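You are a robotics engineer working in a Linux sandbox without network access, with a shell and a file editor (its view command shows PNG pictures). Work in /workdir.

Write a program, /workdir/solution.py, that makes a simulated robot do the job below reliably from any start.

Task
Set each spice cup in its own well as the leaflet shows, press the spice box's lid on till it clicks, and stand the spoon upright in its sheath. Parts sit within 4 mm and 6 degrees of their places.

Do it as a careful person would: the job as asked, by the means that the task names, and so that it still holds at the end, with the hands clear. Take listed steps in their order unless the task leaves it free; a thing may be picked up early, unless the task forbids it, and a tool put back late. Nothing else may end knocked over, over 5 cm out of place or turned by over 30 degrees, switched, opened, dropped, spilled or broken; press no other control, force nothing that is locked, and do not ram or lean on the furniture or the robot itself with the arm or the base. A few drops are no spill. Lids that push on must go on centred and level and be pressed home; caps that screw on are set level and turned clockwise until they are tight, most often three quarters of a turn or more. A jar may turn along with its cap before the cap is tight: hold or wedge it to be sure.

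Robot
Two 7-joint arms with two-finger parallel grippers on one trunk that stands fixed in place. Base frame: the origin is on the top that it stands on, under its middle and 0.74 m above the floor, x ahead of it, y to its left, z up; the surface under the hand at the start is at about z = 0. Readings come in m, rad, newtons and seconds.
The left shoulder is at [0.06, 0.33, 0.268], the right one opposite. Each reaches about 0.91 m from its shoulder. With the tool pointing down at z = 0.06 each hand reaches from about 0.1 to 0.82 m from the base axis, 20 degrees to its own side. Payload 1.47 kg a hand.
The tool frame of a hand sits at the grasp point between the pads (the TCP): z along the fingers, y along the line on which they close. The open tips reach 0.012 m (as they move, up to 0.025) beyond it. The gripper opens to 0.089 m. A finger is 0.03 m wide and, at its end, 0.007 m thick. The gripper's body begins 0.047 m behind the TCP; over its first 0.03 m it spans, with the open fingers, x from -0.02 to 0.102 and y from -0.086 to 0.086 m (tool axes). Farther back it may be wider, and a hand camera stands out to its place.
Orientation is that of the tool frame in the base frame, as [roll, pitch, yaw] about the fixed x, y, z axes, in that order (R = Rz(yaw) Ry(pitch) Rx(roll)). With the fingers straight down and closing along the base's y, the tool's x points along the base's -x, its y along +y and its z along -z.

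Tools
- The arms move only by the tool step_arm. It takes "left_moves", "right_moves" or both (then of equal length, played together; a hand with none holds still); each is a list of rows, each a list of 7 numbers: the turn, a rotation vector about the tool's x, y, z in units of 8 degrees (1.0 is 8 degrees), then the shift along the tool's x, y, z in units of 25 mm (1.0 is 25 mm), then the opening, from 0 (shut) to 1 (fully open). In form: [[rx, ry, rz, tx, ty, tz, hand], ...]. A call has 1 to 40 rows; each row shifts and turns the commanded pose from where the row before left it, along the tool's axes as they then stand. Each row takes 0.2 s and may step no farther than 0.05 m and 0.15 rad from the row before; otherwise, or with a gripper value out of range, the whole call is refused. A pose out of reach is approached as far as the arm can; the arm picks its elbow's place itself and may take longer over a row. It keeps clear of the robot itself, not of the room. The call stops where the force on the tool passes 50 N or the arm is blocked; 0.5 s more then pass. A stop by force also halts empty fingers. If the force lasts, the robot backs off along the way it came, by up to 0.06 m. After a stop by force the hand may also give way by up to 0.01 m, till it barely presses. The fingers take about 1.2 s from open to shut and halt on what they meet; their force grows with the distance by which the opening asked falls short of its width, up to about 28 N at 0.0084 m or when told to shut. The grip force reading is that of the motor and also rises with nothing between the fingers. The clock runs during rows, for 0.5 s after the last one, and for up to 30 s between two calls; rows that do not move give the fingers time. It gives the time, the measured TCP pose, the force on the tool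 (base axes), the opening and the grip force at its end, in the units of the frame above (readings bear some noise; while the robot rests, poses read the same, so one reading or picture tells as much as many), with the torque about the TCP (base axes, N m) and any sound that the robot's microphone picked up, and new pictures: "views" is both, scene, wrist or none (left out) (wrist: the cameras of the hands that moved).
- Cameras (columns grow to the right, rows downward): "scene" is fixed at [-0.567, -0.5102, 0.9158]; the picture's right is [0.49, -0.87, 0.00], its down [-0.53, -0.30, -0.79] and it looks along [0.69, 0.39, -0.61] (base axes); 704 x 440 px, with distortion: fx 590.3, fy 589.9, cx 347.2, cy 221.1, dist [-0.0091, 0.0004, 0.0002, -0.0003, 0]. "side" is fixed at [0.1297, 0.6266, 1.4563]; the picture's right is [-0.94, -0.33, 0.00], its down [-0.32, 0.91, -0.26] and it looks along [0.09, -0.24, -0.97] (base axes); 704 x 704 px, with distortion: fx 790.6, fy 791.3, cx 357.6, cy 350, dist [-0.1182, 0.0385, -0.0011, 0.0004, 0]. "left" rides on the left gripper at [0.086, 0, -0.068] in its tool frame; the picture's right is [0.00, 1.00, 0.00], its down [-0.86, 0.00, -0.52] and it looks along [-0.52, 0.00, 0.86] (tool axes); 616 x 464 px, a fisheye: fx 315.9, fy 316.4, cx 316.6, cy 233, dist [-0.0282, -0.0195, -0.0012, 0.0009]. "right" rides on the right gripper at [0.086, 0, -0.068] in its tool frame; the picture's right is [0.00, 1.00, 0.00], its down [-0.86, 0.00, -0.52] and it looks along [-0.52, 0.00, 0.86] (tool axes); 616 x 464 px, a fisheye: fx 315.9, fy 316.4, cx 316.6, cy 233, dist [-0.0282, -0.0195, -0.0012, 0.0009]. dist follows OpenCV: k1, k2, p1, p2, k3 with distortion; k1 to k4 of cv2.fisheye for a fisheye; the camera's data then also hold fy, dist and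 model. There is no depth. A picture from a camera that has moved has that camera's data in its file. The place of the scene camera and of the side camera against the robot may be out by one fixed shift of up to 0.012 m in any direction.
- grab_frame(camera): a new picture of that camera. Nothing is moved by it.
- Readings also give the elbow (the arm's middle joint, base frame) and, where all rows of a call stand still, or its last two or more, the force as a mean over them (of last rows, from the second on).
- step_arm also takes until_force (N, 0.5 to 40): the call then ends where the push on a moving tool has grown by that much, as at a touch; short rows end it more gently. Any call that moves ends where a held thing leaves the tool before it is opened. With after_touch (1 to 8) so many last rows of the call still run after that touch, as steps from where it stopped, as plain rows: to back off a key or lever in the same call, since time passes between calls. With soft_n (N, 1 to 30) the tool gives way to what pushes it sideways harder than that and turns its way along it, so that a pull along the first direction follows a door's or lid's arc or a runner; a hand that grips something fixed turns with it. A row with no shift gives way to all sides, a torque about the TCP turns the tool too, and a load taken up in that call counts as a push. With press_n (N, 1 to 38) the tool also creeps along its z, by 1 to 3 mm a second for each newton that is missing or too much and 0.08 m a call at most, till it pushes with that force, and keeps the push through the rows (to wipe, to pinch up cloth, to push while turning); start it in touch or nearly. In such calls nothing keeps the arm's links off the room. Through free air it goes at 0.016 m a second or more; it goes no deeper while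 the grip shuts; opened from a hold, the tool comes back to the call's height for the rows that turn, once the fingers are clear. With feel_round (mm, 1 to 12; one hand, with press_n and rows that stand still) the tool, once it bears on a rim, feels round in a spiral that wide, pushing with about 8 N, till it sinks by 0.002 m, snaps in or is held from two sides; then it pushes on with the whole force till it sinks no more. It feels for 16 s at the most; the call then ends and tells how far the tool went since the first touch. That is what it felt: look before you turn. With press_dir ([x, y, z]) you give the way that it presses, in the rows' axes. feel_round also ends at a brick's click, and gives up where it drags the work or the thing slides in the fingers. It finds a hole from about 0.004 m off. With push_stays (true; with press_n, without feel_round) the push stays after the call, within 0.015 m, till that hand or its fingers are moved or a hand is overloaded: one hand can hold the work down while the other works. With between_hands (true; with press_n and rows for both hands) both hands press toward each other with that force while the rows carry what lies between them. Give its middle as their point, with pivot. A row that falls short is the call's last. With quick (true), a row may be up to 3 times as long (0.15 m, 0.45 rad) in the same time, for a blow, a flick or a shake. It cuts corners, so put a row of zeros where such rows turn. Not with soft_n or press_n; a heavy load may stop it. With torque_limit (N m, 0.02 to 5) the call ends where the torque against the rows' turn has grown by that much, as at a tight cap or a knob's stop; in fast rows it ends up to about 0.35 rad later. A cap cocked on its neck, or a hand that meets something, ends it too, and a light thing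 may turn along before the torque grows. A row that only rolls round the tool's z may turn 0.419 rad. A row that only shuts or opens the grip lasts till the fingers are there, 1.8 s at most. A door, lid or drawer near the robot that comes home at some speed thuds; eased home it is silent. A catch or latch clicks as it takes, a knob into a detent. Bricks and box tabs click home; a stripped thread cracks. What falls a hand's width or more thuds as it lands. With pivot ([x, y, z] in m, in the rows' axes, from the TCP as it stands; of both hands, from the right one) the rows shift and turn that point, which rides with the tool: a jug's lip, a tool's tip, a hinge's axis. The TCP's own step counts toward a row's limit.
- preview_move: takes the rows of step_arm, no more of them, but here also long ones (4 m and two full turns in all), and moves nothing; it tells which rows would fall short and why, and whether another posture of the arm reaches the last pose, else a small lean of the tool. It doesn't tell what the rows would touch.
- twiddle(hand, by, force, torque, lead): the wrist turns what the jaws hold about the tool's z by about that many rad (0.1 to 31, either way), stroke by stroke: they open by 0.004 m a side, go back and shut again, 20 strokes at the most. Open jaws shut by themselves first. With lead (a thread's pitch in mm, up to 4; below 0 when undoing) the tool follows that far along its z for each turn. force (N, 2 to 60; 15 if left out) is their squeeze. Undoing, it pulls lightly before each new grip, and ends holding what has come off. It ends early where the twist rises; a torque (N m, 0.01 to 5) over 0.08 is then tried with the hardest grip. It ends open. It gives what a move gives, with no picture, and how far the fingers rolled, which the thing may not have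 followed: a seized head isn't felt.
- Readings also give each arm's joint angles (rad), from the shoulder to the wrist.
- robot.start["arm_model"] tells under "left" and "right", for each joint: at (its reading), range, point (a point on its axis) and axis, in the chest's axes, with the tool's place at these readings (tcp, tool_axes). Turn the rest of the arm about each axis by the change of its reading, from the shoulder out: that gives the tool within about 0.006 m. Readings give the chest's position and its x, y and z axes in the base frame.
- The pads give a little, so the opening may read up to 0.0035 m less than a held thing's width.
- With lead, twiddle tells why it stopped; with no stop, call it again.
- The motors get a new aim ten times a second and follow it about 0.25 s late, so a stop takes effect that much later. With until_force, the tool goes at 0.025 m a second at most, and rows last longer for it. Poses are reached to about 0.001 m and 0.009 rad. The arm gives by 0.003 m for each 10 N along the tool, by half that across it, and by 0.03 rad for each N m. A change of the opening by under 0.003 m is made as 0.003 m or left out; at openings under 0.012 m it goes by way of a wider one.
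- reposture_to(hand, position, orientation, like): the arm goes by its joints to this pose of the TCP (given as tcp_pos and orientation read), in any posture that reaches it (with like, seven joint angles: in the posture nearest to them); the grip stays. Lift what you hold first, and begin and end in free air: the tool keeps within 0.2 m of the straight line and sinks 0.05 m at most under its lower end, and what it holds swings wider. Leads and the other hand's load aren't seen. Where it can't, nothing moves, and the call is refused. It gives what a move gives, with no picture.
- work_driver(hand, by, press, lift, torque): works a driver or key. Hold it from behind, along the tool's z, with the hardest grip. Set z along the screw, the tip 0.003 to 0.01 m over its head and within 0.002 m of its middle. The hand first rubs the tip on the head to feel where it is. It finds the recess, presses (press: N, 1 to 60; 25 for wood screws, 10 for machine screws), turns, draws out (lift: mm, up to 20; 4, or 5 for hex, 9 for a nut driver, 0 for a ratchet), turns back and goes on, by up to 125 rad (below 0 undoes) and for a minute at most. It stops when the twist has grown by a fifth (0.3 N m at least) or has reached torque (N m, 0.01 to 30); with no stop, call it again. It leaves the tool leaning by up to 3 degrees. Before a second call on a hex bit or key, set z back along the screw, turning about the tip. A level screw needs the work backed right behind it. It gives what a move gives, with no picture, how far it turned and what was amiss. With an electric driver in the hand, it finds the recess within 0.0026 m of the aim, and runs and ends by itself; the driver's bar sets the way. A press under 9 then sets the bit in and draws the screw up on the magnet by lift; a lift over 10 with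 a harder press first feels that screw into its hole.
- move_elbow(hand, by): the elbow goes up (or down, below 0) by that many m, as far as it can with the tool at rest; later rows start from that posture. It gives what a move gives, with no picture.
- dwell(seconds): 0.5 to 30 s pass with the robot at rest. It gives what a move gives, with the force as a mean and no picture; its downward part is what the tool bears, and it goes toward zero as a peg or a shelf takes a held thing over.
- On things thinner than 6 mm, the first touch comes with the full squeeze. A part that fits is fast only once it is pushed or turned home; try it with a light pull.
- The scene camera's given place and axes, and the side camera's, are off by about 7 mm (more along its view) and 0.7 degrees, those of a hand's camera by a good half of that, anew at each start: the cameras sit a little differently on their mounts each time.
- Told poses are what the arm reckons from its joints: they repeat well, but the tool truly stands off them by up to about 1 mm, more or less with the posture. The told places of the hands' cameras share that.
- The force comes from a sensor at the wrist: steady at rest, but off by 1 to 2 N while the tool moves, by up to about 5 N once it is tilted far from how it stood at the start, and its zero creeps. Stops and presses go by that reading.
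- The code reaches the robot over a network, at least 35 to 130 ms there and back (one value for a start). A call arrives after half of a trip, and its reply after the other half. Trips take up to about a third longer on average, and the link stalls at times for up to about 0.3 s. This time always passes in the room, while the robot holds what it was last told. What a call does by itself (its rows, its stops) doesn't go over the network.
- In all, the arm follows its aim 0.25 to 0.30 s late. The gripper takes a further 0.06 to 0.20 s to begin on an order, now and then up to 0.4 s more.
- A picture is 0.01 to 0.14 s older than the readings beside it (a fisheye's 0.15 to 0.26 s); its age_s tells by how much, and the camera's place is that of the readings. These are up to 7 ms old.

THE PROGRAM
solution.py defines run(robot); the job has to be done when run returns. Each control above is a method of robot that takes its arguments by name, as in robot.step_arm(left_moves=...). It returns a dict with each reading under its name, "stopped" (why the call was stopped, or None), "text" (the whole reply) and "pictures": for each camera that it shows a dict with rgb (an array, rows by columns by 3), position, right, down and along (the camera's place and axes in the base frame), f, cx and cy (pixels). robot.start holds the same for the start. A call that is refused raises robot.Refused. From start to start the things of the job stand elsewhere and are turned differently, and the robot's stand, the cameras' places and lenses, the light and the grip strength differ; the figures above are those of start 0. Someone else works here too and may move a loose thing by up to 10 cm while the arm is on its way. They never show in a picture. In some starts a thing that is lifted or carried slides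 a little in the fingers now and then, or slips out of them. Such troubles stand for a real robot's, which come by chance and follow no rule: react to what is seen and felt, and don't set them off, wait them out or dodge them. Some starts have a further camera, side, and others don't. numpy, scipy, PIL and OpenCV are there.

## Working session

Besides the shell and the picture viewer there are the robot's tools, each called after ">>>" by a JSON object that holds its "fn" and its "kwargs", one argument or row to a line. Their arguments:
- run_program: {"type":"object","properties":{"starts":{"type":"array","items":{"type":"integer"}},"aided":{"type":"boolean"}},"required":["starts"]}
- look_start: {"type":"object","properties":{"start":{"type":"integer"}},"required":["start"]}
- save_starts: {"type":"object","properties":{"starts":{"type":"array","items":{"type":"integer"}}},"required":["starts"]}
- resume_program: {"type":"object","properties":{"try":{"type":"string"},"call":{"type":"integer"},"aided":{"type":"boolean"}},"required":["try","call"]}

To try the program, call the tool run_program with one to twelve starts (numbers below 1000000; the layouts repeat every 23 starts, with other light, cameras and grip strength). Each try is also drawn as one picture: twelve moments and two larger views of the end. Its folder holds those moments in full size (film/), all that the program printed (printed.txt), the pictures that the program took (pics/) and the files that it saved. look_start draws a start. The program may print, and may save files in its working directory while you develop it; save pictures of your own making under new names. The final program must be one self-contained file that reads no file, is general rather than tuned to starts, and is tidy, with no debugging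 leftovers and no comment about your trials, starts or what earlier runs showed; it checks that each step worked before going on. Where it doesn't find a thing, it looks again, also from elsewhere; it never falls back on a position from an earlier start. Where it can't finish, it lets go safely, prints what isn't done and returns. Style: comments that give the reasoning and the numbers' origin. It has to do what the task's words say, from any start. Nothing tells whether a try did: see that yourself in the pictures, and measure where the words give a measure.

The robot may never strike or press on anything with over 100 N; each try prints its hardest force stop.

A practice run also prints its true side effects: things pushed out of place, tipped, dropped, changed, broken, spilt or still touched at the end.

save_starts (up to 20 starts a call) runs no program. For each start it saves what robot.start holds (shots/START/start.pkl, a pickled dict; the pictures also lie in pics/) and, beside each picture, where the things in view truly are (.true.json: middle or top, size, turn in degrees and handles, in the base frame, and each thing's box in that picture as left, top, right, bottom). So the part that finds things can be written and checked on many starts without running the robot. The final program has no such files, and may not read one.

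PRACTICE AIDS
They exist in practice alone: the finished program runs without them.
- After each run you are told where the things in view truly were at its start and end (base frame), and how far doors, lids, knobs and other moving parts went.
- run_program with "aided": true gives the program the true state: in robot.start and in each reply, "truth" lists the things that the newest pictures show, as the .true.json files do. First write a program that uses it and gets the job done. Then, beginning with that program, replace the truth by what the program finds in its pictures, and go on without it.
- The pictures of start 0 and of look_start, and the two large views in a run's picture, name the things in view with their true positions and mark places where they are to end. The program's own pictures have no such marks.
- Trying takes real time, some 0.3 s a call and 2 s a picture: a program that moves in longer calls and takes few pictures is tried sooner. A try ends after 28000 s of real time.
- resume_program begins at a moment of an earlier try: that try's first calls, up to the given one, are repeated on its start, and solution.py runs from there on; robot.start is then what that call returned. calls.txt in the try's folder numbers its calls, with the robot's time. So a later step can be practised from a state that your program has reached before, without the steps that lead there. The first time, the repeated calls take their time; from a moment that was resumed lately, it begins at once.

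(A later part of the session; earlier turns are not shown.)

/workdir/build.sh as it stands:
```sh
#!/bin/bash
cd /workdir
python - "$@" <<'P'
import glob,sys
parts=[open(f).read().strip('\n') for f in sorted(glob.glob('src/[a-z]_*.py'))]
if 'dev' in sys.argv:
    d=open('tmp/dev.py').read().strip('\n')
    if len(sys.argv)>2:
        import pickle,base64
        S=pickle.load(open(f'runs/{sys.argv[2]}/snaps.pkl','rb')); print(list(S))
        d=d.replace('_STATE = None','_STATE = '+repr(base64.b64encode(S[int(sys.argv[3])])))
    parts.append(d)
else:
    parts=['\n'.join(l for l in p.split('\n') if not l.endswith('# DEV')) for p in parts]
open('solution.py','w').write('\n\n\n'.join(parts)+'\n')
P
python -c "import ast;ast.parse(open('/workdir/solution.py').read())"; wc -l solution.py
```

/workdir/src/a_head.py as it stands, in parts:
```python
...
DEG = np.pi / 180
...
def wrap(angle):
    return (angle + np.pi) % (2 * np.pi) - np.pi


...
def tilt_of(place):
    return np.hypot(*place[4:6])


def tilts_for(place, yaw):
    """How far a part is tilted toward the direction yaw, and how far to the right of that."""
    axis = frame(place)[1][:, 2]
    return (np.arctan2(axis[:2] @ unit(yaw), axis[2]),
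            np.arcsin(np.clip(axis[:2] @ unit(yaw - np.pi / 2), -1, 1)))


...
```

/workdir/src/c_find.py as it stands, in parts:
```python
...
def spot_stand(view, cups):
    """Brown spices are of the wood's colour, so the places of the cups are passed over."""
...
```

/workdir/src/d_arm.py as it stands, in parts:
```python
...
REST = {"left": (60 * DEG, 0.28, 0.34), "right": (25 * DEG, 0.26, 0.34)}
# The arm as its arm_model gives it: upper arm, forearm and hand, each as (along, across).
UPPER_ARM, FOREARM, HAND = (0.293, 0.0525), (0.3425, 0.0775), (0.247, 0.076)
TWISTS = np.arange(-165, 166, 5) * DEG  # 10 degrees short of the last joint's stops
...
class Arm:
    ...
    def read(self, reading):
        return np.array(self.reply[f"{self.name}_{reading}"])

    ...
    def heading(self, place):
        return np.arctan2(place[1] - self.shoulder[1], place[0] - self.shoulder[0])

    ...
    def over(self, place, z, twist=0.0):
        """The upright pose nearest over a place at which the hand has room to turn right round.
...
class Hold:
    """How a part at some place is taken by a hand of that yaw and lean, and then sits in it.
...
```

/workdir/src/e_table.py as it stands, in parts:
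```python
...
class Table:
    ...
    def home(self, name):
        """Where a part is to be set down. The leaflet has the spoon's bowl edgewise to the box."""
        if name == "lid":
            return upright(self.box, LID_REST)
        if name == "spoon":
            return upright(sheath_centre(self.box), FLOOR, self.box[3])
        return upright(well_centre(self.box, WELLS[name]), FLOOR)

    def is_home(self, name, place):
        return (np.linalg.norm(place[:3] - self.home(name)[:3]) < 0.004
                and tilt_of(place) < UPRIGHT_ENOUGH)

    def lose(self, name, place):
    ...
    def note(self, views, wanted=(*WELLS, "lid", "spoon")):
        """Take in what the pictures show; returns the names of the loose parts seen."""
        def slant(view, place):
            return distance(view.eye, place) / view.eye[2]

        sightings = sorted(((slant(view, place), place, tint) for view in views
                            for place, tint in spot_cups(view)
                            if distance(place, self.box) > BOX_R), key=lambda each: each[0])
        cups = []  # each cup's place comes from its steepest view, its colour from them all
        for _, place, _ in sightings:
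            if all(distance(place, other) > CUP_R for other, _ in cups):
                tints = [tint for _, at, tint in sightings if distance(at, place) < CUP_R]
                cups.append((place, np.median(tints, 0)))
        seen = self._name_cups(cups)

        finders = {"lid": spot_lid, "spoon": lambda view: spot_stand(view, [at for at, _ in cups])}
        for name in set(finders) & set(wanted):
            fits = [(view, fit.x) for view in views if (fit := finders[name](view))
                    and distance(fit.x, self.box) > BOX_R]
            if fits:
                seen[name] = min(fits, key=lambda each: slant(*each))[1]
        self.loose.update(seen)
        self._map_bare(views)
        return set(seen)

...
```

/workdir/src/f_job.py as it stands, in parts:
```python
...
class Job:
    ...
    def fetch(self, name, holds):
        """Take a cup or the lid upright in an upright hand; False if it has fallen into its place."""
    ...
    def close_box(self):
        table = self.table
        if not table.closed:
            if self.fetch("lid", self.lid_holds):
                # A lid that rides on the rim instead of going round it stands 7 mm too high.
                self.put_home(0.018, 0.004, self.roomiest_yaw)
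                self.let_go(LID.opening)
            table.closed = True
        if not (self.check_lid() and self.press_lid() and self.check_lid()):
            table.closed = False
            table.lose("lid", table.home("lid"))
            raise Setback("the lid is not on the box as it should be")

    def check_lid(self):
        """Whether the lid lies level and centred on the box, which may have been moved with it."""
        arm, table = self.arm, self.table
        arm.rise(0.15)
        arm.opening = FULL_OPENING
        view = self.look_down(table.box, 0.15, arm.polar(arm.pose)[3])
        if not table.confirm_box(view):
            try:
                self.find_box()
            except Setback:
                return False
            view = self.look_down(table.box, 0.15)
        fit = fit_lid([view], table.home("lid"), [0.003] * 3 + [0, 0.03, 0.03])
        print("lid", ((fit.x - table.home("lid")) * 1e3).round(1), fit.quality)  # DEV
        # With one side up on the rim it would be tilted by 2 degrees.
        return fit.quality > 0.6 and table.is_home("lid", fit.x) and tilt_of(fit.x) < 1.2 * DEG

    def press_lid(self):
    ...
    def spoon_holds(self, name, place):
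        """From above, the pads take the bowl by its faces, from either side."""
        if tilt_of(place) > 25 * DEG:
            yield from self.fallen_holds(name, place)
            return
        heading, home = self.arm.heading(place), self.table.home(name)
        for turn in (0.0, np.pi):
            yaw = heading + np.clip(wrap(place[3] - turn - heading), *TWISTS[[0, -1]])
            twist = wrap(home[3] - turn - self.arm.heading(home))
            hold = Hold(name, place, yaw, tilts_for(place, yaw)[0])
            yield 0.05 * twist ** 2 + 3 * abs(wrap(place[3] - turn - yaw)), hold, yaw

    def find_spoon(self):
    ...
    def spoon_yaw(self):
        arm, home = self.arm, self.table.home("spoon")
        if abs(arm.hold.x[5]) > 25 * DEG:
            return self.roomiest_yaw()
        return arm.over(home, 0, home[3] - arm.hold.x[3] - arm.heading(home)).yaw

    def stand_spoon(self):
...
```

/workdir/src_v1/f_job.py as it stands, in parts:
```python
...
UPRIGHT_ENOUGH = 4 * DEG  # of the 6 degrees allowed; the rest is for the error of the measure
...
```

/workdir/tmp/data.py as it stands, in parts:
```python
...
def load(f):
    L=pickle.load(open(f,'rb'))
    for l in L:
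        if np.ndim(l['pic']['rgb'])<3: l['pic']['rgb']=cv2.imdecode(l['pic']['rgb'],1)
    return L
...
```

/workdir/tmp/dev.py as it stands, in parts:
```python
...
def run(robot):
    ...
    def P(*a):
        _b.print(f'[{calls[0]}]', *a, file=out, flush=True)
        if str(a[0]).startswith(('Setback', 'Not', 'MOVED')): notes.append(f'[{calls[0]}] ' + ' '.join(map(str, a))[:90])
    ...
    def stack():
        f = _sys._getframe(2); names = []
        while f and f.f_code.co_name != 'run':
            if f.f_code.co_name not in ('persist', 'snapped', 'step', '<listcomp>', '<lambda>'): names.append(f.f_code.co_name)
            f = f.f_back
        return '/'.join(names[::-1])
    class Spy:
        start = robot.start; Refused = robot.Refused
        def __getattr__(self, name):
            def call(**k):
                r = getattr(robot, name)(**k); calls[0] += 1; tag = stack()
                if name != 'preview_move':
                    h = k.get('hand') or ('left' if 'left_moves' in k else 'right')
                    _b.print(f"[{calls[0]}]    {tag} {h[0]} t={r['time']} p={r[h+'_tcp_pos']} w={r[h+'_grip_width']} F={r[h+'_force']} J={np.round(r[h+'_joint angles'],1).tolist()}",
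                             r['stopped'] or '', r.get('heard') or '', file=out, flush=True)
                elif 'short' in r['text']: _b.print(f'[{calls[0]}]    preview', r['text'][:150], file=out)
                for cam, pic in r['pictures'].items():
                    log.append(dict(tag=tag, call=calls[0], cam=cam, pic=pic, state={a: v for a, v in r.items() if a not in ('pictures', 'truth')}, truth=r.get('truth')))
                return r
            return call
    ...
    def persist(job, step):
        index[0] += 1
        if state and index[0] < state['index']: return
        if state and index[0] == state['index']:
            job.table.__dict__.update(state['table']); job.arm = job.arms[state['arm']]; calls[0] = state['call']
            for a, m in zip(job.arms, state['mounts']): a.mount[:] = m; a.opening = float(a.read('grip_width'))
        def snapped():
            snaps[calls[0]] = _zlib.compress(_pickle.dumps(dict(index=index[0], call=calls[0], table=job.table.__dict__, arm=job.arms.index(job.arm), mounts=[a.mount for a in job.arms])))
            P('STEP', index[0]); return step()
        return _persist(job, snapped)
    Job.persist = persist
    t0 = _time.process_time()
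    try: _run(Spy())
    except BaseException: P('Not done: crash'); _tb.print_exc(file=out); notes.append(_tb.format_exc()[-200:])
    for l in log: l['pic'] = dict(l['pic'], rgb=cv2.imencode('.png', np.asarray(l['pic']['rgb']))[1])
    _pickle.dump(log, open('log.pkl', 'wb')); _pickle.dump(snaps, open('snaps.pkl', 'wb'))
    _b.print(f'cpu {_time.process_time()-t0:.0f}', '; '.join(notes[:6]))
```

```bash
cd /workdir && python - <<'P'
def sub(f,a,b,n=1):
    s=open(f).read(); assert s.count(a)>=1,(f,a); assert n==0 or s.count(a)==n,(f,a,s.count(a)); open(f,'w').write(s.replace(a,b))
E='src/e_table.py'; F='src/f_job.py'
sub(E,'''        return (np.linalg.norm(place[:3] - self.home(name)[:3]) < 0.004
                and tilt_of(place) < UPRIGHT_ENOUGH)
''','''        """A lid with one side up on the box's rim is tilted by only 2 degrees."""
        return (np.linalg.norm(place[:3] - self.home(name)[:3]) < 0.004
                and tilt_of(place) < (1.2 * DEG if name == "lid" else UPRIGHT_ENOUGH))
''')
sub(E,'''        finders = {"lid": spot_lid, "spoon": lambda view: spot_stand(view, [at for at, _ in cups])}
''','''        finders = {"lid": spot_lid}
        if self.stand is None:  # from above, the stand looks much the same without the spoon
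            finders["spoon"] = partial(spot_stand, cups=[place for place, _ in cups])
''')
sub(F,'''        # With one side up on the rim it would be tilted by 2 degrees.
        return fit.quality > 0.6 and table.is_home("lid", fit.x) and tilt_of(fit.x) < 1.2 * DEG
''','''        return fit.quality > 0.6 and table.is_home("lid", fit.x)
''')
sub(F,'''        heading, home = self.arm.heading(place), self.table.home(name)
        for turn in (0.0, np.pi):
            yaw = heading + np.clip(wrap(place[3] - turn - heading), *TWISTS[[0, -1]])
            twist = wrap(home[3] - turn - self.arm.heading(home))
            hold = Hold(name, place, yaw, tilts_for(place, yaw)[0])
            yield 0.05 * twist ** 2 + 3 * abs(wrap(place[3] - turn - yaw)), hold, yaw
''','''        home = self.table.home(name)
        for turn in (0.0, np.pi):
            yaw, twist = place[3] - turn, wrap(home[3] - turn - self.arm.heading(home))
            yield 0.05 * twist ** 2, Hold(name, place, yaw, tilts_for(place, yaw)[0]), yaw
''')
sub(F,'''        return arm.over(home, 0, home[3] - arm.hold.x[3] - arm.heading(home)).yaw
''','''        heading = arm.heading(home)
        return heading + np.clip(wrap(home[3] - arm.hold.x[3] - heading), *TWISTS[[0, -1]])
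''')
sub(F,'''            if self.fetch("lid", self.lid_holds):
''','''            if self.fetch("lid", self.lid_holds):
                for arm in self.arms:
                    arm.clicks = 0
''')
H='tmp/dev.py'
sub(H,"_STATE = None\n","_STATE = None\n_DROP = None\n")
sub(H,'''                r = getattr(robot, name)(**k); calls[0] += 1; tag = stack()
''','''                tag = stack(); arm = last.get('job') and last['job'].arm
                if name == 'step_arm' and tag.endswith('put_home/carry/go') and plan.get(arm.hold.name):
                    key = arm.name + '_moves'; rows = k[key]; where, lean, roll, dx, dy = plan[arm.hold.name].pop(0)
                    P('MOVED DROP', arm.hold.name, round(where, 2), round(lean), round(roll), round(dx, 3), round(dy, 3))
                    up = -(0.004 + arm.hold.part.radius * np.sin(np.radians(max(abs(lean), abs(roll))))) / 0.025
                    rows = rows[:max(1, int(len(rows) * where))] + [[0, 0, 0, dx / .1, dy / .1, up / 4, 0]] * 4 + [[roll / 80, lean / 80, 0, 0, 0, 0, 0]] * 10
                    for i in range(0, len(rows), 40): robot.step_arm(**{key: rows[i:i + 40]}); calls[0] += 1
                    robot.step_arm(**{key: [[0] * 6 + [min(1, (arm.hold.part.width + .03) / .089)]]}); calls[0] += 1
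                    k = {key: [[-roll / 80, -lean / 80, 0, 0, 0, -0.12, 0.9]] * 10 + [[0] * 7] * 8}
                r = getattr(robot, name)(**k); calls[0] += 1
''')
sub(H,'''    class Spy:''','''    rng = np.random.default_rng(_zlib.crc32(np.asarray(robot.start['pictures']['left']['rgb']).tobytes()))
    plan = _DROP(rng) if _DROP else {}
    class Spy:''')
sub(H,"        index[0] += 1\n","        index[0] += 1; last['job'] = job\n")
sub(H,"'; '.join(notes[:6])","'; '.join(n[:60] for n in notes if 'Not' in n or 'Trace' in n or 'Error' in n), sum('Setback' in n for n in notes), 'setbacks'")
s=open('build.sh').read()
s=s.replace("    parts.append(d)","    import os\n    if os.environ.get('DROP'): d=d.replace('_DROP = None','_DROP = lambda r: '+os.environ['DROP'])\n    parts.append(d)")
open('build.sh','w').write(s)
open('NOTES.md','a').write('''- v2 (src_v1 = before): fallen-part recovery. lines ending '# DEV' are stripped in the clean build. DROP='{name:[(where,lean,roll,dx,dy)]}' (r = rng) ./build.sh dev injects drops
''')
P
./build.sh dev 016_start18 159; grep -n "" runs/016_start18/calls.txt | sed -n '158,161p' | cut -c1-150
```

```text
[0, 42, 63, 72, 89, 113, 129, 159, 165, 172, 179, 186, 193]
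1680 solution.py
158:158 306.7 s step_arm
159:159 307.5 s step_arm
160:160 308.7 s step_arm
161:161 310.9 s step_arm
```

>>> {"fn": "resume_program", "kwargs": {
  "try": "016_start18",
  "call": 159,
  "aided": true
}}

```text
start 18: the program crashed; ended at 307 s after 0 calls; force stops 0; side effects: none; picture: runs/017_start18/film.png
truly, at the start (base frame, m): spice box middle [0.334, 0.082, 0.02], turned -46.0 degrees; salt cup middle [0.523, 0.573, 0.021], turned -62.0 degrees; turmeric cup middle [0.104, -0.036, 0.021], turned -9.0 degrees; chilli cup middle [0.078, 0.079, 0.021], turned 128.0 degrees; cardamom cup middle [0.322, 0.34, 0.021], turned -113.0 degrees; mustard seed cup middle [0.025, -0.131, 0.021], turned 120.0 degrees; coriander cup middle [0.194, -0.125, 0.021], turned -11.0 degrees; cumin cup middle [0.206, 0.211, 0.021], turned -56.0 degrees; spice spoon middle [0.602, 0.396, 0.055], turned -162.0 degrees; spice box lid middle [0.527, 0.229, 0.027], turned -140.0 degrees; leaflet middle [0.581, -0.042, 0.133], turned -134.0 degrees; spoon stand middle [0.602, 0.396, 0.014], turned -162.0 degrees
truly, at the end (base frame, m): spice box middle [0.334, 0.082, 0.02], turned -46.0 degrees; salt cup middle [0.324, 0.092, 0.025], turned -132.0 degrees; turmeric cup middle [0.368, 0.047, 0.025], turned 128.0 degrees; chilli cup middle [0.384, 0.108, 0.025], turned 99.0 degrees; cardamom cup middle [0.322, 0.34, 0.021], turned -113.0 degrees; mustard seed cup middle [0.025, -0.131, 0.021], turned 120.0 degrees; coriander cup middle [0.194, -0.125, 0.021], turned -11.0 degrees; cumin cup middle [0.206, 0.211, 0.021], turned -56.0 degrees; spice spoon middle [0.602, 0.396, 0.055], turned -162.0 degrees; spice box lid middle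 [0.527, 0.229, 0.027], turned -140.0 degrees; leaflet middle [0.581, -0.042, 0.133], turned -134.0 degrees; spoon stand middle [0.602, 0.396, 0.014], turned -162.0 degrees
Traceback (most recent call last):
  File "solution.py", line 1637, in run
    rng = np.random.default_rng(_zlib.crc32(np.asarray(robot.start['pictures']['left']['rgb']).tobytes()))
                                                       ~~~~~~~~~~~~~~~~~~~~~~~^^^^^^^^
KeyError: 'left'
```

```bash
cd /workdir && python - <<'P'
def sub(f,a,b,n=1):
    s=open(f).read(); assert s.count(a)==n,(f,a,s.count(a)); open(f,'w').write(s.replace(a,b))
H='tmp/dev.py'
sub(H,"    rng = np.random.default_rng(_zlib.crc32(np.asarray(robot.start['pictures']['left']['rgb']).tobytes()))\n",
"""    rng = np.random.default_rng(_zlib.crc32(np.asarray(robot.start['pictures']['left']['rgb']).tobytes()) if not _STATE else 0)
    begin = dict(robot.start)
    if _STATE:
        fake = dict(right=[1, 0, 0], down=[0, 1, 0], along=[0, 0, 1], position=np.zeros(3))
        begin['pictures'] = dict(left=fake, right=fake); begin.setdefault('arm_model', _MODEL); begin.setdefault('chest position', [0, 0, .2679])
""")
sub(H,"start = robot.start; Refused","start = begin; Refused")
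import pickle
m=pickle.load(open('shots/18/start.pkl','rb'))['arm_model']
import numpy as np
M={h:dict(point=[list(map(float,m[h]['point'][0]))],axis=[list(map(float,m[h]['axis'][0]))]) for h in ('left','right')}
sub(H,"_DROP = None\n",f"_DROP = None\n_MODEL = {M!r}\n")
P
./build.sh dev 016_start18 159
```

```text
[0, 42, 63, 72, 89, 113, 129, 159, 165, 172, 179, 186, 193]
1685 solution.py
```

>>> {"fn": "resume_program", "kwargs": {
  "try": "016_start18",
  "call": 159,
  "aided": true
}}

```text
start 18: the program ran to its end; ended at 747 s after 225 calls; force stops 0; side effects: none; picture: runs/018_start18/film.png
truly, at the start (base frame, m): spice box middle [0.334, 0.082, 0.02], turned -46.0 degrees; salt cup middle [0.523, 0.573, 0.021], turned -62.0 degrees; turmeric cup middle [0.104, -0.036, 0.021], turned -9.0 degrees; chilli cup middle [0.078, 0.079, 0.021], turned 128.0 degrees; cardamom cup middle [0.322, 0.34, 0.021], turned -113.0 degrees; mustard seed cup middle [0.025, -0.131, 0.021], turned 120.0 degrees; coriander cup middle [0.194, -0.125, 0.021], turned -11.0 degrees; cumin cup middle [0.206, 0.211, 0.021], turned -56.0 degrees; spice spoon middle [0.602, 0.396, 0.055], turned -162.0 degrees; spice box lid middle [0.527, 0.229, 0.027], turned -140.0 degrees; leaflet middle [0.581, -0.042, 0.133], turned -134.0 degrees; spoon stand middle [0.602, 0.396, 0.014], turned -162.0 degrees
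truly, at the end (base frame, m): spice box middle [0.334, 0.082, 0.02], turned -46.0 degrees; salt cup middle [0.324, 0.092, 0.025], turned -132.0 degrees; turmeric cup middle [0.368, 0.047, 0.025], turned 128.0 degrees; chilli cup middle [0.384, 0.108, 0.025], turned 99.0 degrees; cardamom cup middle [0.341, 0.155, 0.025], turned 138.0 degrees; mustard seed cup middle [0.279, 0.139, 0.025], turned -20.0 degrees; coriander cup middle [0.289, -0.207, 0.026], turned 45.0 degrees; cumin cup middle [0.305, 0.032, 0.025], turned -137.0 degrees; spice spoon middle [0.602, 0.396, 0.055], turned -162.0 degrees; spice box lid middle [0.527, 0.229, 0.027], turned -140.0 degrees; leaflet middle [0.601, -0.046, 0.133], turned -137.0 degrees
cpu 21 [382] Not done: setting the coriander in its well; pressing  6 setbacks
```

```bash
cd /workdir && cat > tmp/brief.sh <<'P'
#!/bin/bash
# brief.sh RUN : non-motion lines, without routine ones
grep -v '^\[[0-9]*\]    ' /workdir/runs/$1/out.txt | grep -vE '^\[[0-9]+\] (box|high -?[01]\.|cup .* (0\.[7-9][0-9]*|1\.0)$|pre .* (0\.[89][0-9]*|1\.0)$)' | sed 's/np.float64//g' | cut -c1-${2:-170}
P
chmod +x tmp/brief.sh; tmp/brief.sh 018_start18
```

```text
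[159] STEP 5
[162] chosen 0.68 -90 15 0.0 0.07
[171] chosen 0.33 60 15 0.00037373104983752265 0.07
[181] chosen 0.03 -45 0 0.0 0.07
[199] STEP 6
[204] chosen 0.0 0 0 0.0075 0.07
[222] STEP 7
[226] chosen 0.39 0 10 0.0 0.07
[234] chosen 0.14 0 10 -0.0005866665395969106 0.07
[244] chosen 0.0 0 0 0.0 0.07
[262] STEP 8
[268] chosen 0.0 0 0 0.0075 0.07
[277] Setback: the coriander slipped out of the fingers.
[277] STEP 8
[290] fallen cup []
[300] fallen cup [((0.33), (2.0), 100)]
[309] fallen cup [((0.76), (0.98), 100)]
[309] MOVED fallen coriander [ 0.5005 -0.061   0.0216] 100 0.76
[315] fallen cup [((0.35), (2.34), 18), ((0.34), (2.34), 116)]
[346] fallen cup []
[357] fallen cup [((0.79), (1.0), 102)]
[357] MOVED fallen coriander [ 0.495  -0.0582  0.0243] 102 0.79
[363] fallen cup [((0.47), (2.62), 59)]
[371] fallen cup [((0.72), (1.0), 101)]
[371] MOVED fallen coriander [ 0.4965 -0.0597  0.0237] 101 0.72
[377] fallen cup [((0.38), (2.38), 10), ((0.38), (2.36), 104), ((0.3), (3.0), 85), ((0.51), (1.0), 69), ((0.52), (2.53), 55), ((0.83), (0.77), 92), ((0.9), (0.85), 93), (
[377] MOVED fallen coriander [0.7967 0.16   0.0458] 93 0.9
[378] Setback: the left arm fell short.
[378] STEP 8
[379] Setback: the left arm fell short.
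[379] STEP 8
[380] Setback: the left arm fell short.
[380] STEP 8
[381] Setback: the left arm fell short.
[381] STEP 8
[382] Setback: the left arm fell short.
[382] Not done: setting the coriander in its well; pressing the lid on; standing the spoon in its sheath
```

View /workdir/runs/018_start18/film.png

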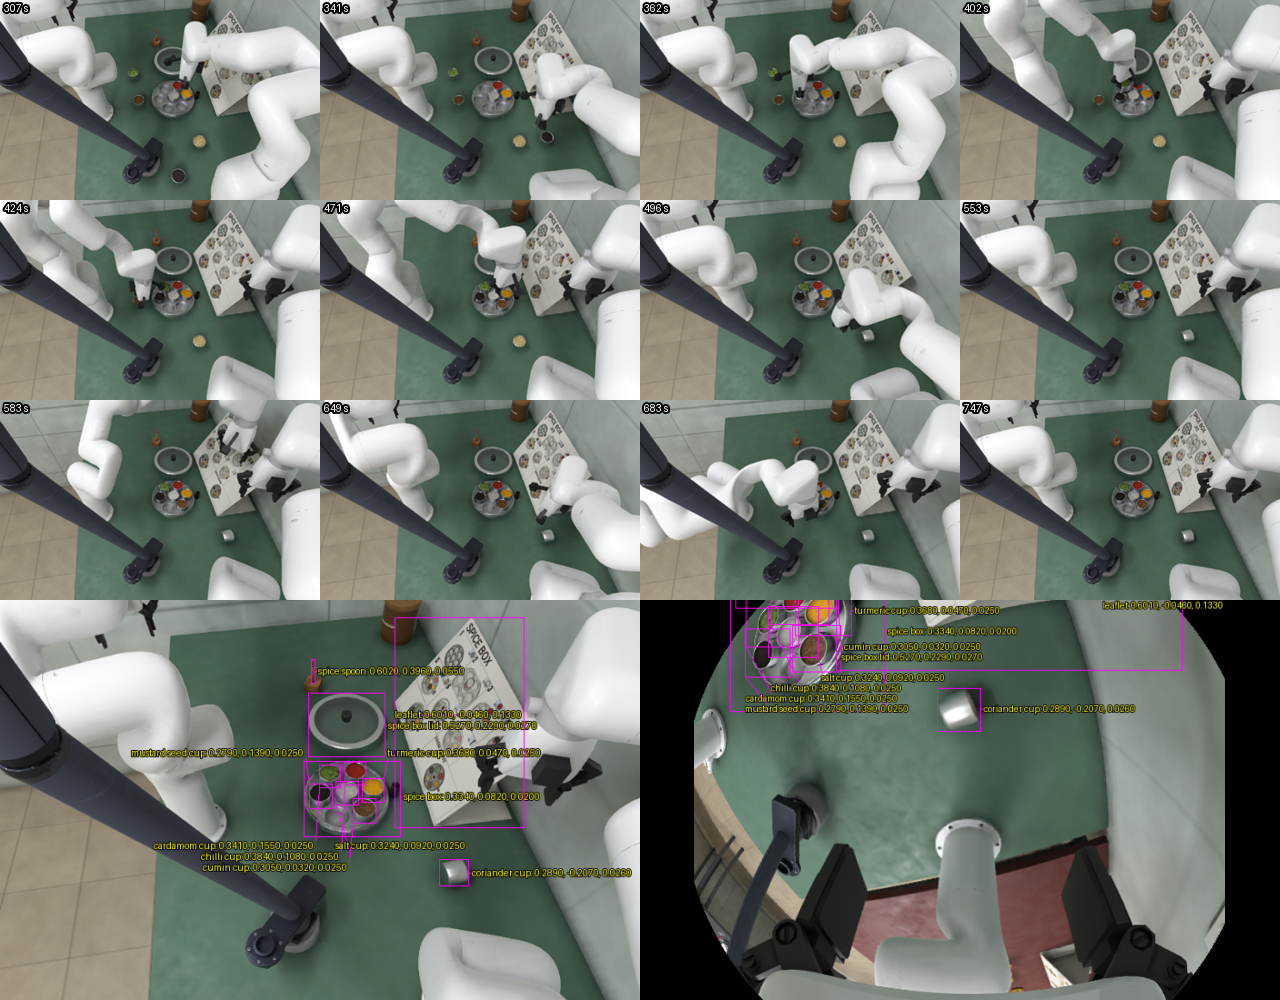

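```bash
cd /workdir && wc -l src/* && cat build.sh
```

```text
  148 src/a_head.py
  237 src/b_view.py
  207 src/c_find.py
  267 src/d_arm.py
  225 src/e_table.py
  527 src/f_job.py
 1611 total
#!/bin/bash
cd /workdir
python - "$@" <<'P'
import glob,sys
parts=[open(f).read().strip('\n') for f in sorted(glob.glob('src/[a-z]_*.py'))]
if 'dev' in sys.argv:
    d=open('tmp/dev.py').read().strip('\n')
    if len(sys.argv)>2:
        import pickle,base64
        S=pickle.load(open(f'runs/{sys.argv[2]}/snaps.pkl','rb')); print(list(S))
        d=d.replace('_STATE = None','_STATE = '+repr(base64.b64encode(S[int(sys.argv[3])])))
    import os
    if os.environ.get('DROP'): d=d.replace('_DROP = None','_DROP = lambda r: '+os.environ['DROP'])
    parts.append(d)
else:
    parts=['\n'.join(l for l in p.split('\n') if not l.endswith('# DEV')) for p in parts]
open('solution.py','w').write('\n\n\n'.join(parts)+'\n')
P
python -c "import ast;ast.parse(open('/workdir/solution.py').read())"; wc -l solution.py
```

```bash
cd /workdir && cat src/a_head.py src/b_view.py
```

```text
"""Fill the spice box as its leaflet shows, press its lid on and stand the spoon in its sheath.

The hand cameras find everything. Their mounts are first calibrated on the box, and each part is
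then measured again just before it is taken, while it is held and after it is let go, by fitting
its known shape to the picture. Lengths are in m and angles in rad, in the base frame. A part's
place is six numbers: the middle of its foot, its turn, and its tilt as a rotation vector's x and y.
"""
from collections import namedtuple
from contextlib import suppress
from copy import copy
from functools import partial

import cv2
import numpy as np
from scipy import ndimage
from scipy.optimize import least_squares, linear_sum_assignment, minimize
from scipy.spatial.transform import Rotation

DEG = np.pi / 180
UPRIGHT_ENOUGH = 4 * DEG  # of the 6 degrees allowed; the rest is for the error of the measure

# The leaflet's steps in their order. Well 0 is the one next to the sheath and the others follow
# anticlockwise, as in its picture "from above"; None is the middle well.
WELLS = {"salt": None, "chilli": 1, "turmeric": 0, "mustard seed": 3, "cardamom": 2,
         "cumin": 5, "coriander": 4}

# Colours as log(red/green), log(blue/green) and log brightness, each less that of the table top
# in the same picture, which cancels the camera's exposure and colour cast.
SPICE_TINTS = {"salt": (0.24, 0.12, 0.78), "chilli": (1.2, 0.02, -0.12),
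               "turmeric": (0.55, -1.0, 0.41), "mustard seed": (0.33, 0.11, -0.58),
               "cardamom": (0.03, -0.49, 0.19), "cumin": (0.52, -0.19, -0.15),
               "coriander": (0.35, -0.19, 0.5)}
WOOD_TINT = (0.55, -0.26)
GREY_TINT = np.array([0.22, 0.13])

# Sizes of the parts, measured in calibrated pictures and by touch.
CUP_R, CUP_H, CUP_RIM = 0.026, 0.042, (0.0253, 0.0263)  # the rim's crest and its outer edge
SPICE_R = 0.024
WELL_PITCH, WELL_R, WELL_TOP = 0.064, 0.0279, 0.022
BOX_R, BOX_SHOULDER, RIM_R, RIM_TOP = 0.103, 0.0265, 0.0976, 0.0305
SHEATH_OUT, SHEATH_R, SHEATH_HOLE_R, SHEATH_TOP = 0.121, 0.011, 0.0081, 0.0405
FLOOR = 0.004  # of the wells, the sheath and the hole in the spoon's stand
LID_R, LID_RING, LID_H, KNOB_R, KNOB_TOP = 0.105, (0.0877, 0.1026), 0.0317, 0.014, 0.054
LID_REST, LID_HOME = 0.0235, 0.022  # its foot's height, loose on the box and after the click
STAND_HALF, STAND_H = 0.0217, 0.028
HANDLE_R, HANDLE_L, SPOON_L = 0.0045, 0.0775, 0.101
BOWL_HALF_W, BOWL_HALF_L, BOWL_FACE, BOWL_DEPTH = 0.0093, 0.012, -0.002, 0.0055

# The hand. The fingers swing on a linkage, so their tips pass the TCP by more as they close.
FULL_OPENING = 0.089
TIP_BY_WIDTH = ([0.0, 0.022, 0.053, 0.067, 0.089], [0.0245, 0.025, 0.0226, 0.0196, 0.0125])
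FINGER_HALF, TIP_THICK = 0.015, 0.007
TIP_LENGTH, FINGER_THICK = 0.009, 0.0125  # behind its thin tip a finger steps out to this


class Setback(Exception):
    """A step went amiss in a way that a new try may mend."""


class Unseen(Setback):
    """A held part cannot be made out in the picture."""


class Slip(Setback):
    def __init__(self, name, place):
        super().__init__(f"the {name} slipped out of the fingers")
        self.name, self.place = name, place


def unit(angle):
    return np.stack([np.cos(angle), np.sin(angle)], -1)


def wrap(angle):
    return (angle + np.pi) % (2 * np.pi) - np.pi


def distance(a, b):
    """Distance on the table's plane."""
    return np.linalg.norm(np.asarray(a)[..., :2] - np.asarray(b)[..., :2], axis=-1)


def tip_reach(width):
    return float(np.interp(width, *TIP_BY_WIDTH))


def upright(centre, height=0.0, turn=0.0):
    return np.array([*centre[:2], height, turn, 0.0, 0.0])


def raised(place, by):
    return place + [0, 0, by, 0, 0, 0]


def tilted(foot, axis, turn=0.0):
    """The place of a part whose own z points along the axis."""
    hinge = unit(np.arctan2(axis[0], -axis[1]))
    return np.array([*foot, turn, *(hinge * np.arctan2(np.hypot(*axis[:2]), axis[2]))])


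def frame(place):
    """The origin and the axes of a part at that place."""
    tilt, turn = Rotation.from_rotvec([[*place[4:6], 0], [0, 0, place[3]]]).as_matrix()
    return place[:3], tilt @ turn


def tilt_of(place):
    return np.hypot(*place[4:6])


def tilts_for(place, yaw):
    """How far a part is tilted toward the direction yaw, and how far to the right of that."""
    axis = frame(place)[1][:, 2]
    return (np.arctan2(axis[:2] @ unit(yaw), axis[2]),
            np.arcsin(np.clip(axis[:2] @ unit(yaw - np.pi / 2), -1, 1)))


def put(points, origin, axes):
    return origin + points @ axes.T


def well_centre(box, well):
    """The box's turn is the direction of its sheath."""
    return box[:2] + (0 if well is None else WELL_PITCH * unit(box[3] + well * 60 * DEG))


def sheath_centre(box):
    return box[:2] + SHEATH_OUT * unit(box[3])


def ring(radius, height, centre=(0.0, 0.0), count=None):
    """Points round a level circle, anticlockwise from above."""
    count = count or int(np.clip(radius * 1800, 32, 120))
    spokes = radius * unit(np.arange(count) * 2 * np.pi / count)
    return np.c_[centre[:2] + spokes, np.full(count, height)]


def disc(radius, height, centre=(0.0, 0.0)):
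    return np.vstack([ring(radius * part, height, centre, 12) for part in (0.35, 0.7, 1.0)])


def cylinder(radius, bottom, top, centre=(0.0, 0.0)):
    return np.vstack([ring(radius, height, centre, 16) for height in (bottom, top)])


def block(xs, ys, zs):
    """Points throughout a block, as the grid of the given coordinates."""
    return np.stack(np.meshgrid(xs, ys, zs), -1).reshape(-1, 3)

# ------------------------------------------------------------------------------------ pictures

class View:
    """One picture of a hand camera, with what is needed to measure in it.

    The camera's pose comes from that of the TCP and from mount, its place and rotation vector in
    the tool's axes. mount is the hand's own array, so a calibration also improves older pictures.
    """

    def __init__(self, picture, mount, tcp, axes, width):
        self.picture, self.mount, self.tcp, self.axes = picture, mount, tcp, axes
        self.focal, self.centre = (picture["f"], picture["fy"]), (picture["cx"], picture["cy"])
        rgb = np.asarray(picture["rgb"], np.float32)
        self.layers = {"grey": rgb.mean(2), "white": rgb.min(2)}
        self.clear = self._mask_hand(width)
        light = np.log(self.layers["grey"] + 4)  # the 4 keeps noise in black from counting
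        self.layers["grain"] = (cv2.GaussianBlur(light, (0, 0), 1)
                                - cv2.GaussianBlur(light, (0, 0), 3))

        soft = cv2.GaussianBlur(rgb, (0, 0), 1.0) + 4
        tint = np.log(np.dstack([soft[..., 0] / soft[..., 1], soft[..., 2] / soft[..., 1],
                                 soft.mean(2)]))
        green = (self.clear & (tint[..., 0] < -0.1) & (tint[..., 1] > -0.4)
                 & (tint[..., 0] + tint[..., 1] < -0.24))
        self.tint = tint - np.median(tint[green if green.sum() > 500 else self.clear], 0)
        # Glare takes the table's colour part of the way to grey, but never off that line.
        greyness = self.tint[..., :2] @ GREY_TINT / (GREY_TINT @ GREY_TINT)
        aside = np.linalg.norm(self.tint[..., :2] - greyness[..., None] * GREY_TINT, axis=2)
        self.layers["table"] = (np.clip((0.8 - greyness) / 0.25, 0, 1)
                                * np.clip((0.2 - aside) / 0.08, 0, 1)).astype(np.float32)
        # From -1 to 1, with 0 halfway between the warmth (red over blue) of table and wood.
        warmth = (self.tint[..., 0] - self.tint[..., 1]) / (WOOD_TINT[0] - WOOD_TINT[1])
        self.layers["wood"] = np.clip(4 * warmth - 2, -1, 1)

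    @property
    def eye(self):
        return put(self.mount[:3], self.tcp, self.axes)

    def _bend(self, angle):
        """OpenCV's fisheye model, whose polynomial would fold back beyond the lens's field."""
        return angle * np.polyval([*self.picture["dist"][3::-1], 1], np.minimum(angle, 1.3) ** 2)

    def project(self, points, mount=None):
        """Pixels (column, row) of points."""
        mount = self.mount if mount is None else mount
        seen = (points - self.tcp) @ self.axes - mount[:3]
        seen = seen @ Rotation.from_rotvec(mount[3:]).as_matrix()
        off = np.maximum(np.hypot(seen[..., 0], seen[..., 1]), 1e-9)
        scale = self._bend(np.arctan2(off, seen[..., 2])) / off
        return seen[..., :2] * scale[..., None] * self.focal + self.centre

    def rays(self, pixels):
        """The directions in which pixels look."""
        flat = (pixels - self.centre) / self.focal
        off, angles = np.maximum(np.linalg.norm(flat, axis=1), 1e-9), np.linspace(0, 1.3, 200)
        angle = np.interp(off, self._bend(angles), angles)
        seen = np.c_[flat * (np.sin(angle) / off)[:, None], np.cos(angle)]
        return Rotation.from_rotvec(self.mount[3:]).apply(seen) @ self.axes.T

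    def unmasked(self):
        """The same picture for measuring a held part, which may come right up to the fingers."""
        view = copy(self)
        view.clear = np.ones_like(self.clear)
        return view

    def masked(self, bodies, clear=None):
        """The clear pixels, less those covered by convex bodies (each given by points)."""
        mask = (self.clear if clear is None else clear).astype(np.uint8)
        for body in bodies:
            cv2.fillConvexPoly(mask, cv2.convexHull(self.project(body).astype(np.int32)), 0)
        return mask > 0

    def _mask_hand(self, width):
        """Pixels that show neither the hand nor the black corners outside the lens's circle."""
        rows, columns = np.indices(self.layers["grey"].shape)
        right, down = (columns - self.centre[0]) / self.focal[0], (rows - self.centre[1]) / self.focal[1]
        inside = (np.hypot(right, down) < 0.96) & (down < 0.56)  # the hand's body fills the rest
        tip, bodies = tip_reach(width), []
        for side in (1, -1):
            # Fingertip, finger and linkage as (outer thickness, front, back), 3 mm oversize.
            for out, front, back in ((0.010, 0.003, -0.021), (0.017, -0.018, -0.05),
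                                     (0.05, -0.04, -0.07)):
                part = block([-0.018, 0.018], side * (width / 2 + np.array([-0.002, out])),
                             [tip + front, tip + back])
                bodies.append(put(part, self.tcp, self.axes))
        return self.masked(bodies, inside)

    def values(self, layer, pixels, order=1):
        return ndimage.map_coordinates(layer, [pixels[..., 1], pixels[..., 0]], order=order, cval=0)

    def tint_at(self, points):
        """The median colour at those of the points that are in view; None if most are not."""
        pixels = self.project(points)
        shown = self.values(self.clear, pixels, 0)
        if shown.mean() < 0.5:
            return None
        columns, rows = pixels[shown].round().astype(int).T
        return np.median(self.tint[rows, columns], 0)


# An edge is a closed loop of points, the layer to look in and what the layer does there going
# outward: "rise", "fall", "step" (either of them) or "ridge" (a thin bright line).
Edge = namedtuple("Edge", "points layer kind")
Fit = namedtuple("Fit", "x quality shown")


def match_edge(view, edge, pixels, clear, reach):
    """Search across a projected edge, by up to reach pixels, for where the picture has it.

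    Returns for each point the outward direction, the pixel found, whether the point is in view
    and whether an edge was there.
    """
    along = np.roll(pixels, -1, 0) - np.roll(pixels, 1, 0)
    along /= np.linalg.norm(along, axis=1, keepdims=True) + 1e-9
    outward = np.c_[-along[:, 1], along[:, 0]]
    steps = np.arange(-reach - 3, reach + 3.01, 0.25)
    lines = pixels[:, None] + steps[:, None] * outward[:, None]
    profile = np.mean([view.values(view.layers[edge.layer], lines + s * along[:, None])
                       for s in (-1, 0, 1)], 0)
    if edge.kind == "ridge":
        answer = -16 * ndimage.gaussian_filter1d(profile, 4, axis=1, order=2)
    else:
        slope = 4 * ndimage.gaussian_filter1d(profile, 3, axis=1, order=1)
        answer = {"rise": slope, "fall": -slope, "step": abs(slope)}[edge.kind]
    peaks = (answer >= np.roll(answer, 1, 1)) & (answer >= np.roll(answer, -1, 1))
    nearness = np.exp(-0.5 * (steps / reach) ** 2) * (abs(steps) <= reach)
    rated = answer * peaks * nearness
    best, index = rated.argmax(1), np.arange(len(pixels))
    shown = view.values(clear, pixels, 0) & view.values(clear, lines[index, best], 0)
    # Noise alone gives up to about 1.5 grey levels a pixel.
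    return outward, lines[index, best], shown, shown & (rated[index, best] > 1.5)


def fit_edges(views, edges, start, slack, place=frame, hidden=(), reaches=(8, 4, 2.5)):
    """Adjust the numbers x till a part's edges, put at place(x), lie on those in the pictures.

    slack says how far each number may well be from its start, 0 to keep it. Six more numbers, if
    there are any, are the camera's mount. What lies behind the hidden bodies is left out. The
    quality is the share of the points in view that end within a pixel of an edge.
    """
    start, slack = np.array(start, float), np.array(slack, float)
    scale = np.diag(slack)[slack > 0]
    masks = [view.masked(hidden) for view in views]
    points = np.vstack([edge.points for edge in edges])
    ends = np.cumsum([len(edge.points) for edge in edges])[:-1]

    def drawn(y):
        x = start + y @ scale
        placed = put(points, *place(x))
        return [view.project(placed, x[6:] if len(x) > 6 else None) for view in views]

    def misses(y, matches):
        return np.concatenate([((pixels - found) * outward).sum(1)[hit]
                               for pixels, (outward, found, _, hit) in zip(drawn(y), matches)])

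    def terms(y, matches, noise):
        miss = misses(y, matches) / noise  # Cauchy's loss lets stray edges count for little
        return np.r_[np.sign(miss) * np.sqrt(np.log1p(miss ** 2)), y]

    y = np.zeros(len(scale))
    for reach in reaches:
        matches = []
        for view, mask, pixels in zip(views, masks, drawn(y)):
            found = [match_edge(view, edge, loop, mask, reach)
                     for edge, loop in zip(edges, np.split(pixels, ends))]
            matches.append([np.concatenate(column) for column in zip(*found)])
        y = least_squares(terms, y, args=(matches, max(0.4, reach / 6)),
                          xtol=1e-4, ftol=1e-4, max_nfev=25).x
    shown = np.concatenate([match[2] for match in matches])
    quality = (abs(misses(y, matches)) < 1).sum() / max(shown.sum(), 1)
    return Fit(start + y @ scale, quality, shown.mean())


def fit_wood(views, bodies, starts, slack, place=frame, hidden=()):
    """As fit_edges, but moves convex bodies to cover as much wood and as little else as they can.

    It goes on from the best of the starts. The quality is the share of wood in what the bodies
    cover, less that in the fringe round it.
    """
    scale = np.diag(slack)[np.array(slack) > 0]
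    woods = [view.layers["wood"] * view.masked(hidden) for view in views]

    def covers(x):
        placed = place(x)
        for view, wood in zip(views, woods):
            cover = np.zeros(wood.shape, np.uint8)
            for body in bodies:
                corners = (16 * view.project(put(body, *placed))).astype(np.int32)
                cv2.fillConvexPoly(cover, cv2.convexHull(corners), 1, shift=4)
            yield wood, cover

    def gain(x):
        return sum(cv2.mean(wood, cover)[0] * cv2.countNonZero(cover) for wood, cover in covers(x))

    start, y = max(starts, key=gain), np.zeros(len(scale))
    for size in (1.0, 0.25):
        simplex = np.vstack([y, y + size * np.eye(len(y))])
        # Going as far as the slack costs as much as ten pixels.
        y = minimize(lambda y: 10 * y @ y - gain(start + y @ scale), y, method="Nelder-Mead",
                     options={"initial_simplex": simplex, "xatol": 0.01, "fatol": 1}).x
    inside, outside = [], []
    for wood, cover in covers(start + y @ scale):
        inside.extend(wood[cover > 0])
        outside.extend(wood[cv2.dilate(cover, np.ones((9, 9))) > cv2.dilate(cover, None)])
    shares = [np.sum(np.greater(each, 0)) / max(np.count_nonzero(each), 1)
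              for each in (inside, outside)]
    return Fit(start + y @ scale, shares[0] - shares[1],
               np.count_nonzero(inside) / max(len(inside), 1))


def round_patches(view, height, inner, outer, cell):
    """Places, best first, where a band of radii (inner) is no table but a wider band (outer) is.

    The picture is laid flat on the plane at that height first, so that circles there are round.
    """
    eye = view.eye
    span = 1.6 * (eye[2] - height)  # out to 58 degrees off the vertical; flatter views smear
    ticks = np.arange(-span, span, cell)
    grid = np.stack(np.meshgrid(eye[0] + ticks, eye[1] + ticks, indexing="ij"), -1)
    pixels = view.project(np.dstack([grid, np.full(grid.shape[:2], height)]))
    shown = view.values(view.clear, pixels, 0).astype(np.float32)
    table = view.values(view.layers["table"], pixels) * shown
    size = int(outer[1] / cell)
    radius = cell * np.hypot(*np.mgrid[-size:size + 1, -size:size + 1])

    def share(band):
        kernel = ((radius >= band[0]) & (radius <= band[1])).astype(np.float32)
        part, whole = (cv2.filter2D(layer, -1, kernel / kernel.sum(), borderType=0)
                       for layer in (table, shown))
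        return part / np.maximum(whole, 1e-3), whole

    (within, seen), (around, _) = share(inner), share(outer)
    score = (around - within) * (seen > 0.55) * (distance(grid, eye) < span)
    score = cv2.GaussianBlur(score, (0, 0), 1.5)  # so that a flat peak has one highest cell
    peaks = (score == ndimage.maximum_filter(score, 2 * size)) & (score > 0.25)
    return grid[peaks][np.argsort(-score[peaks])]
```

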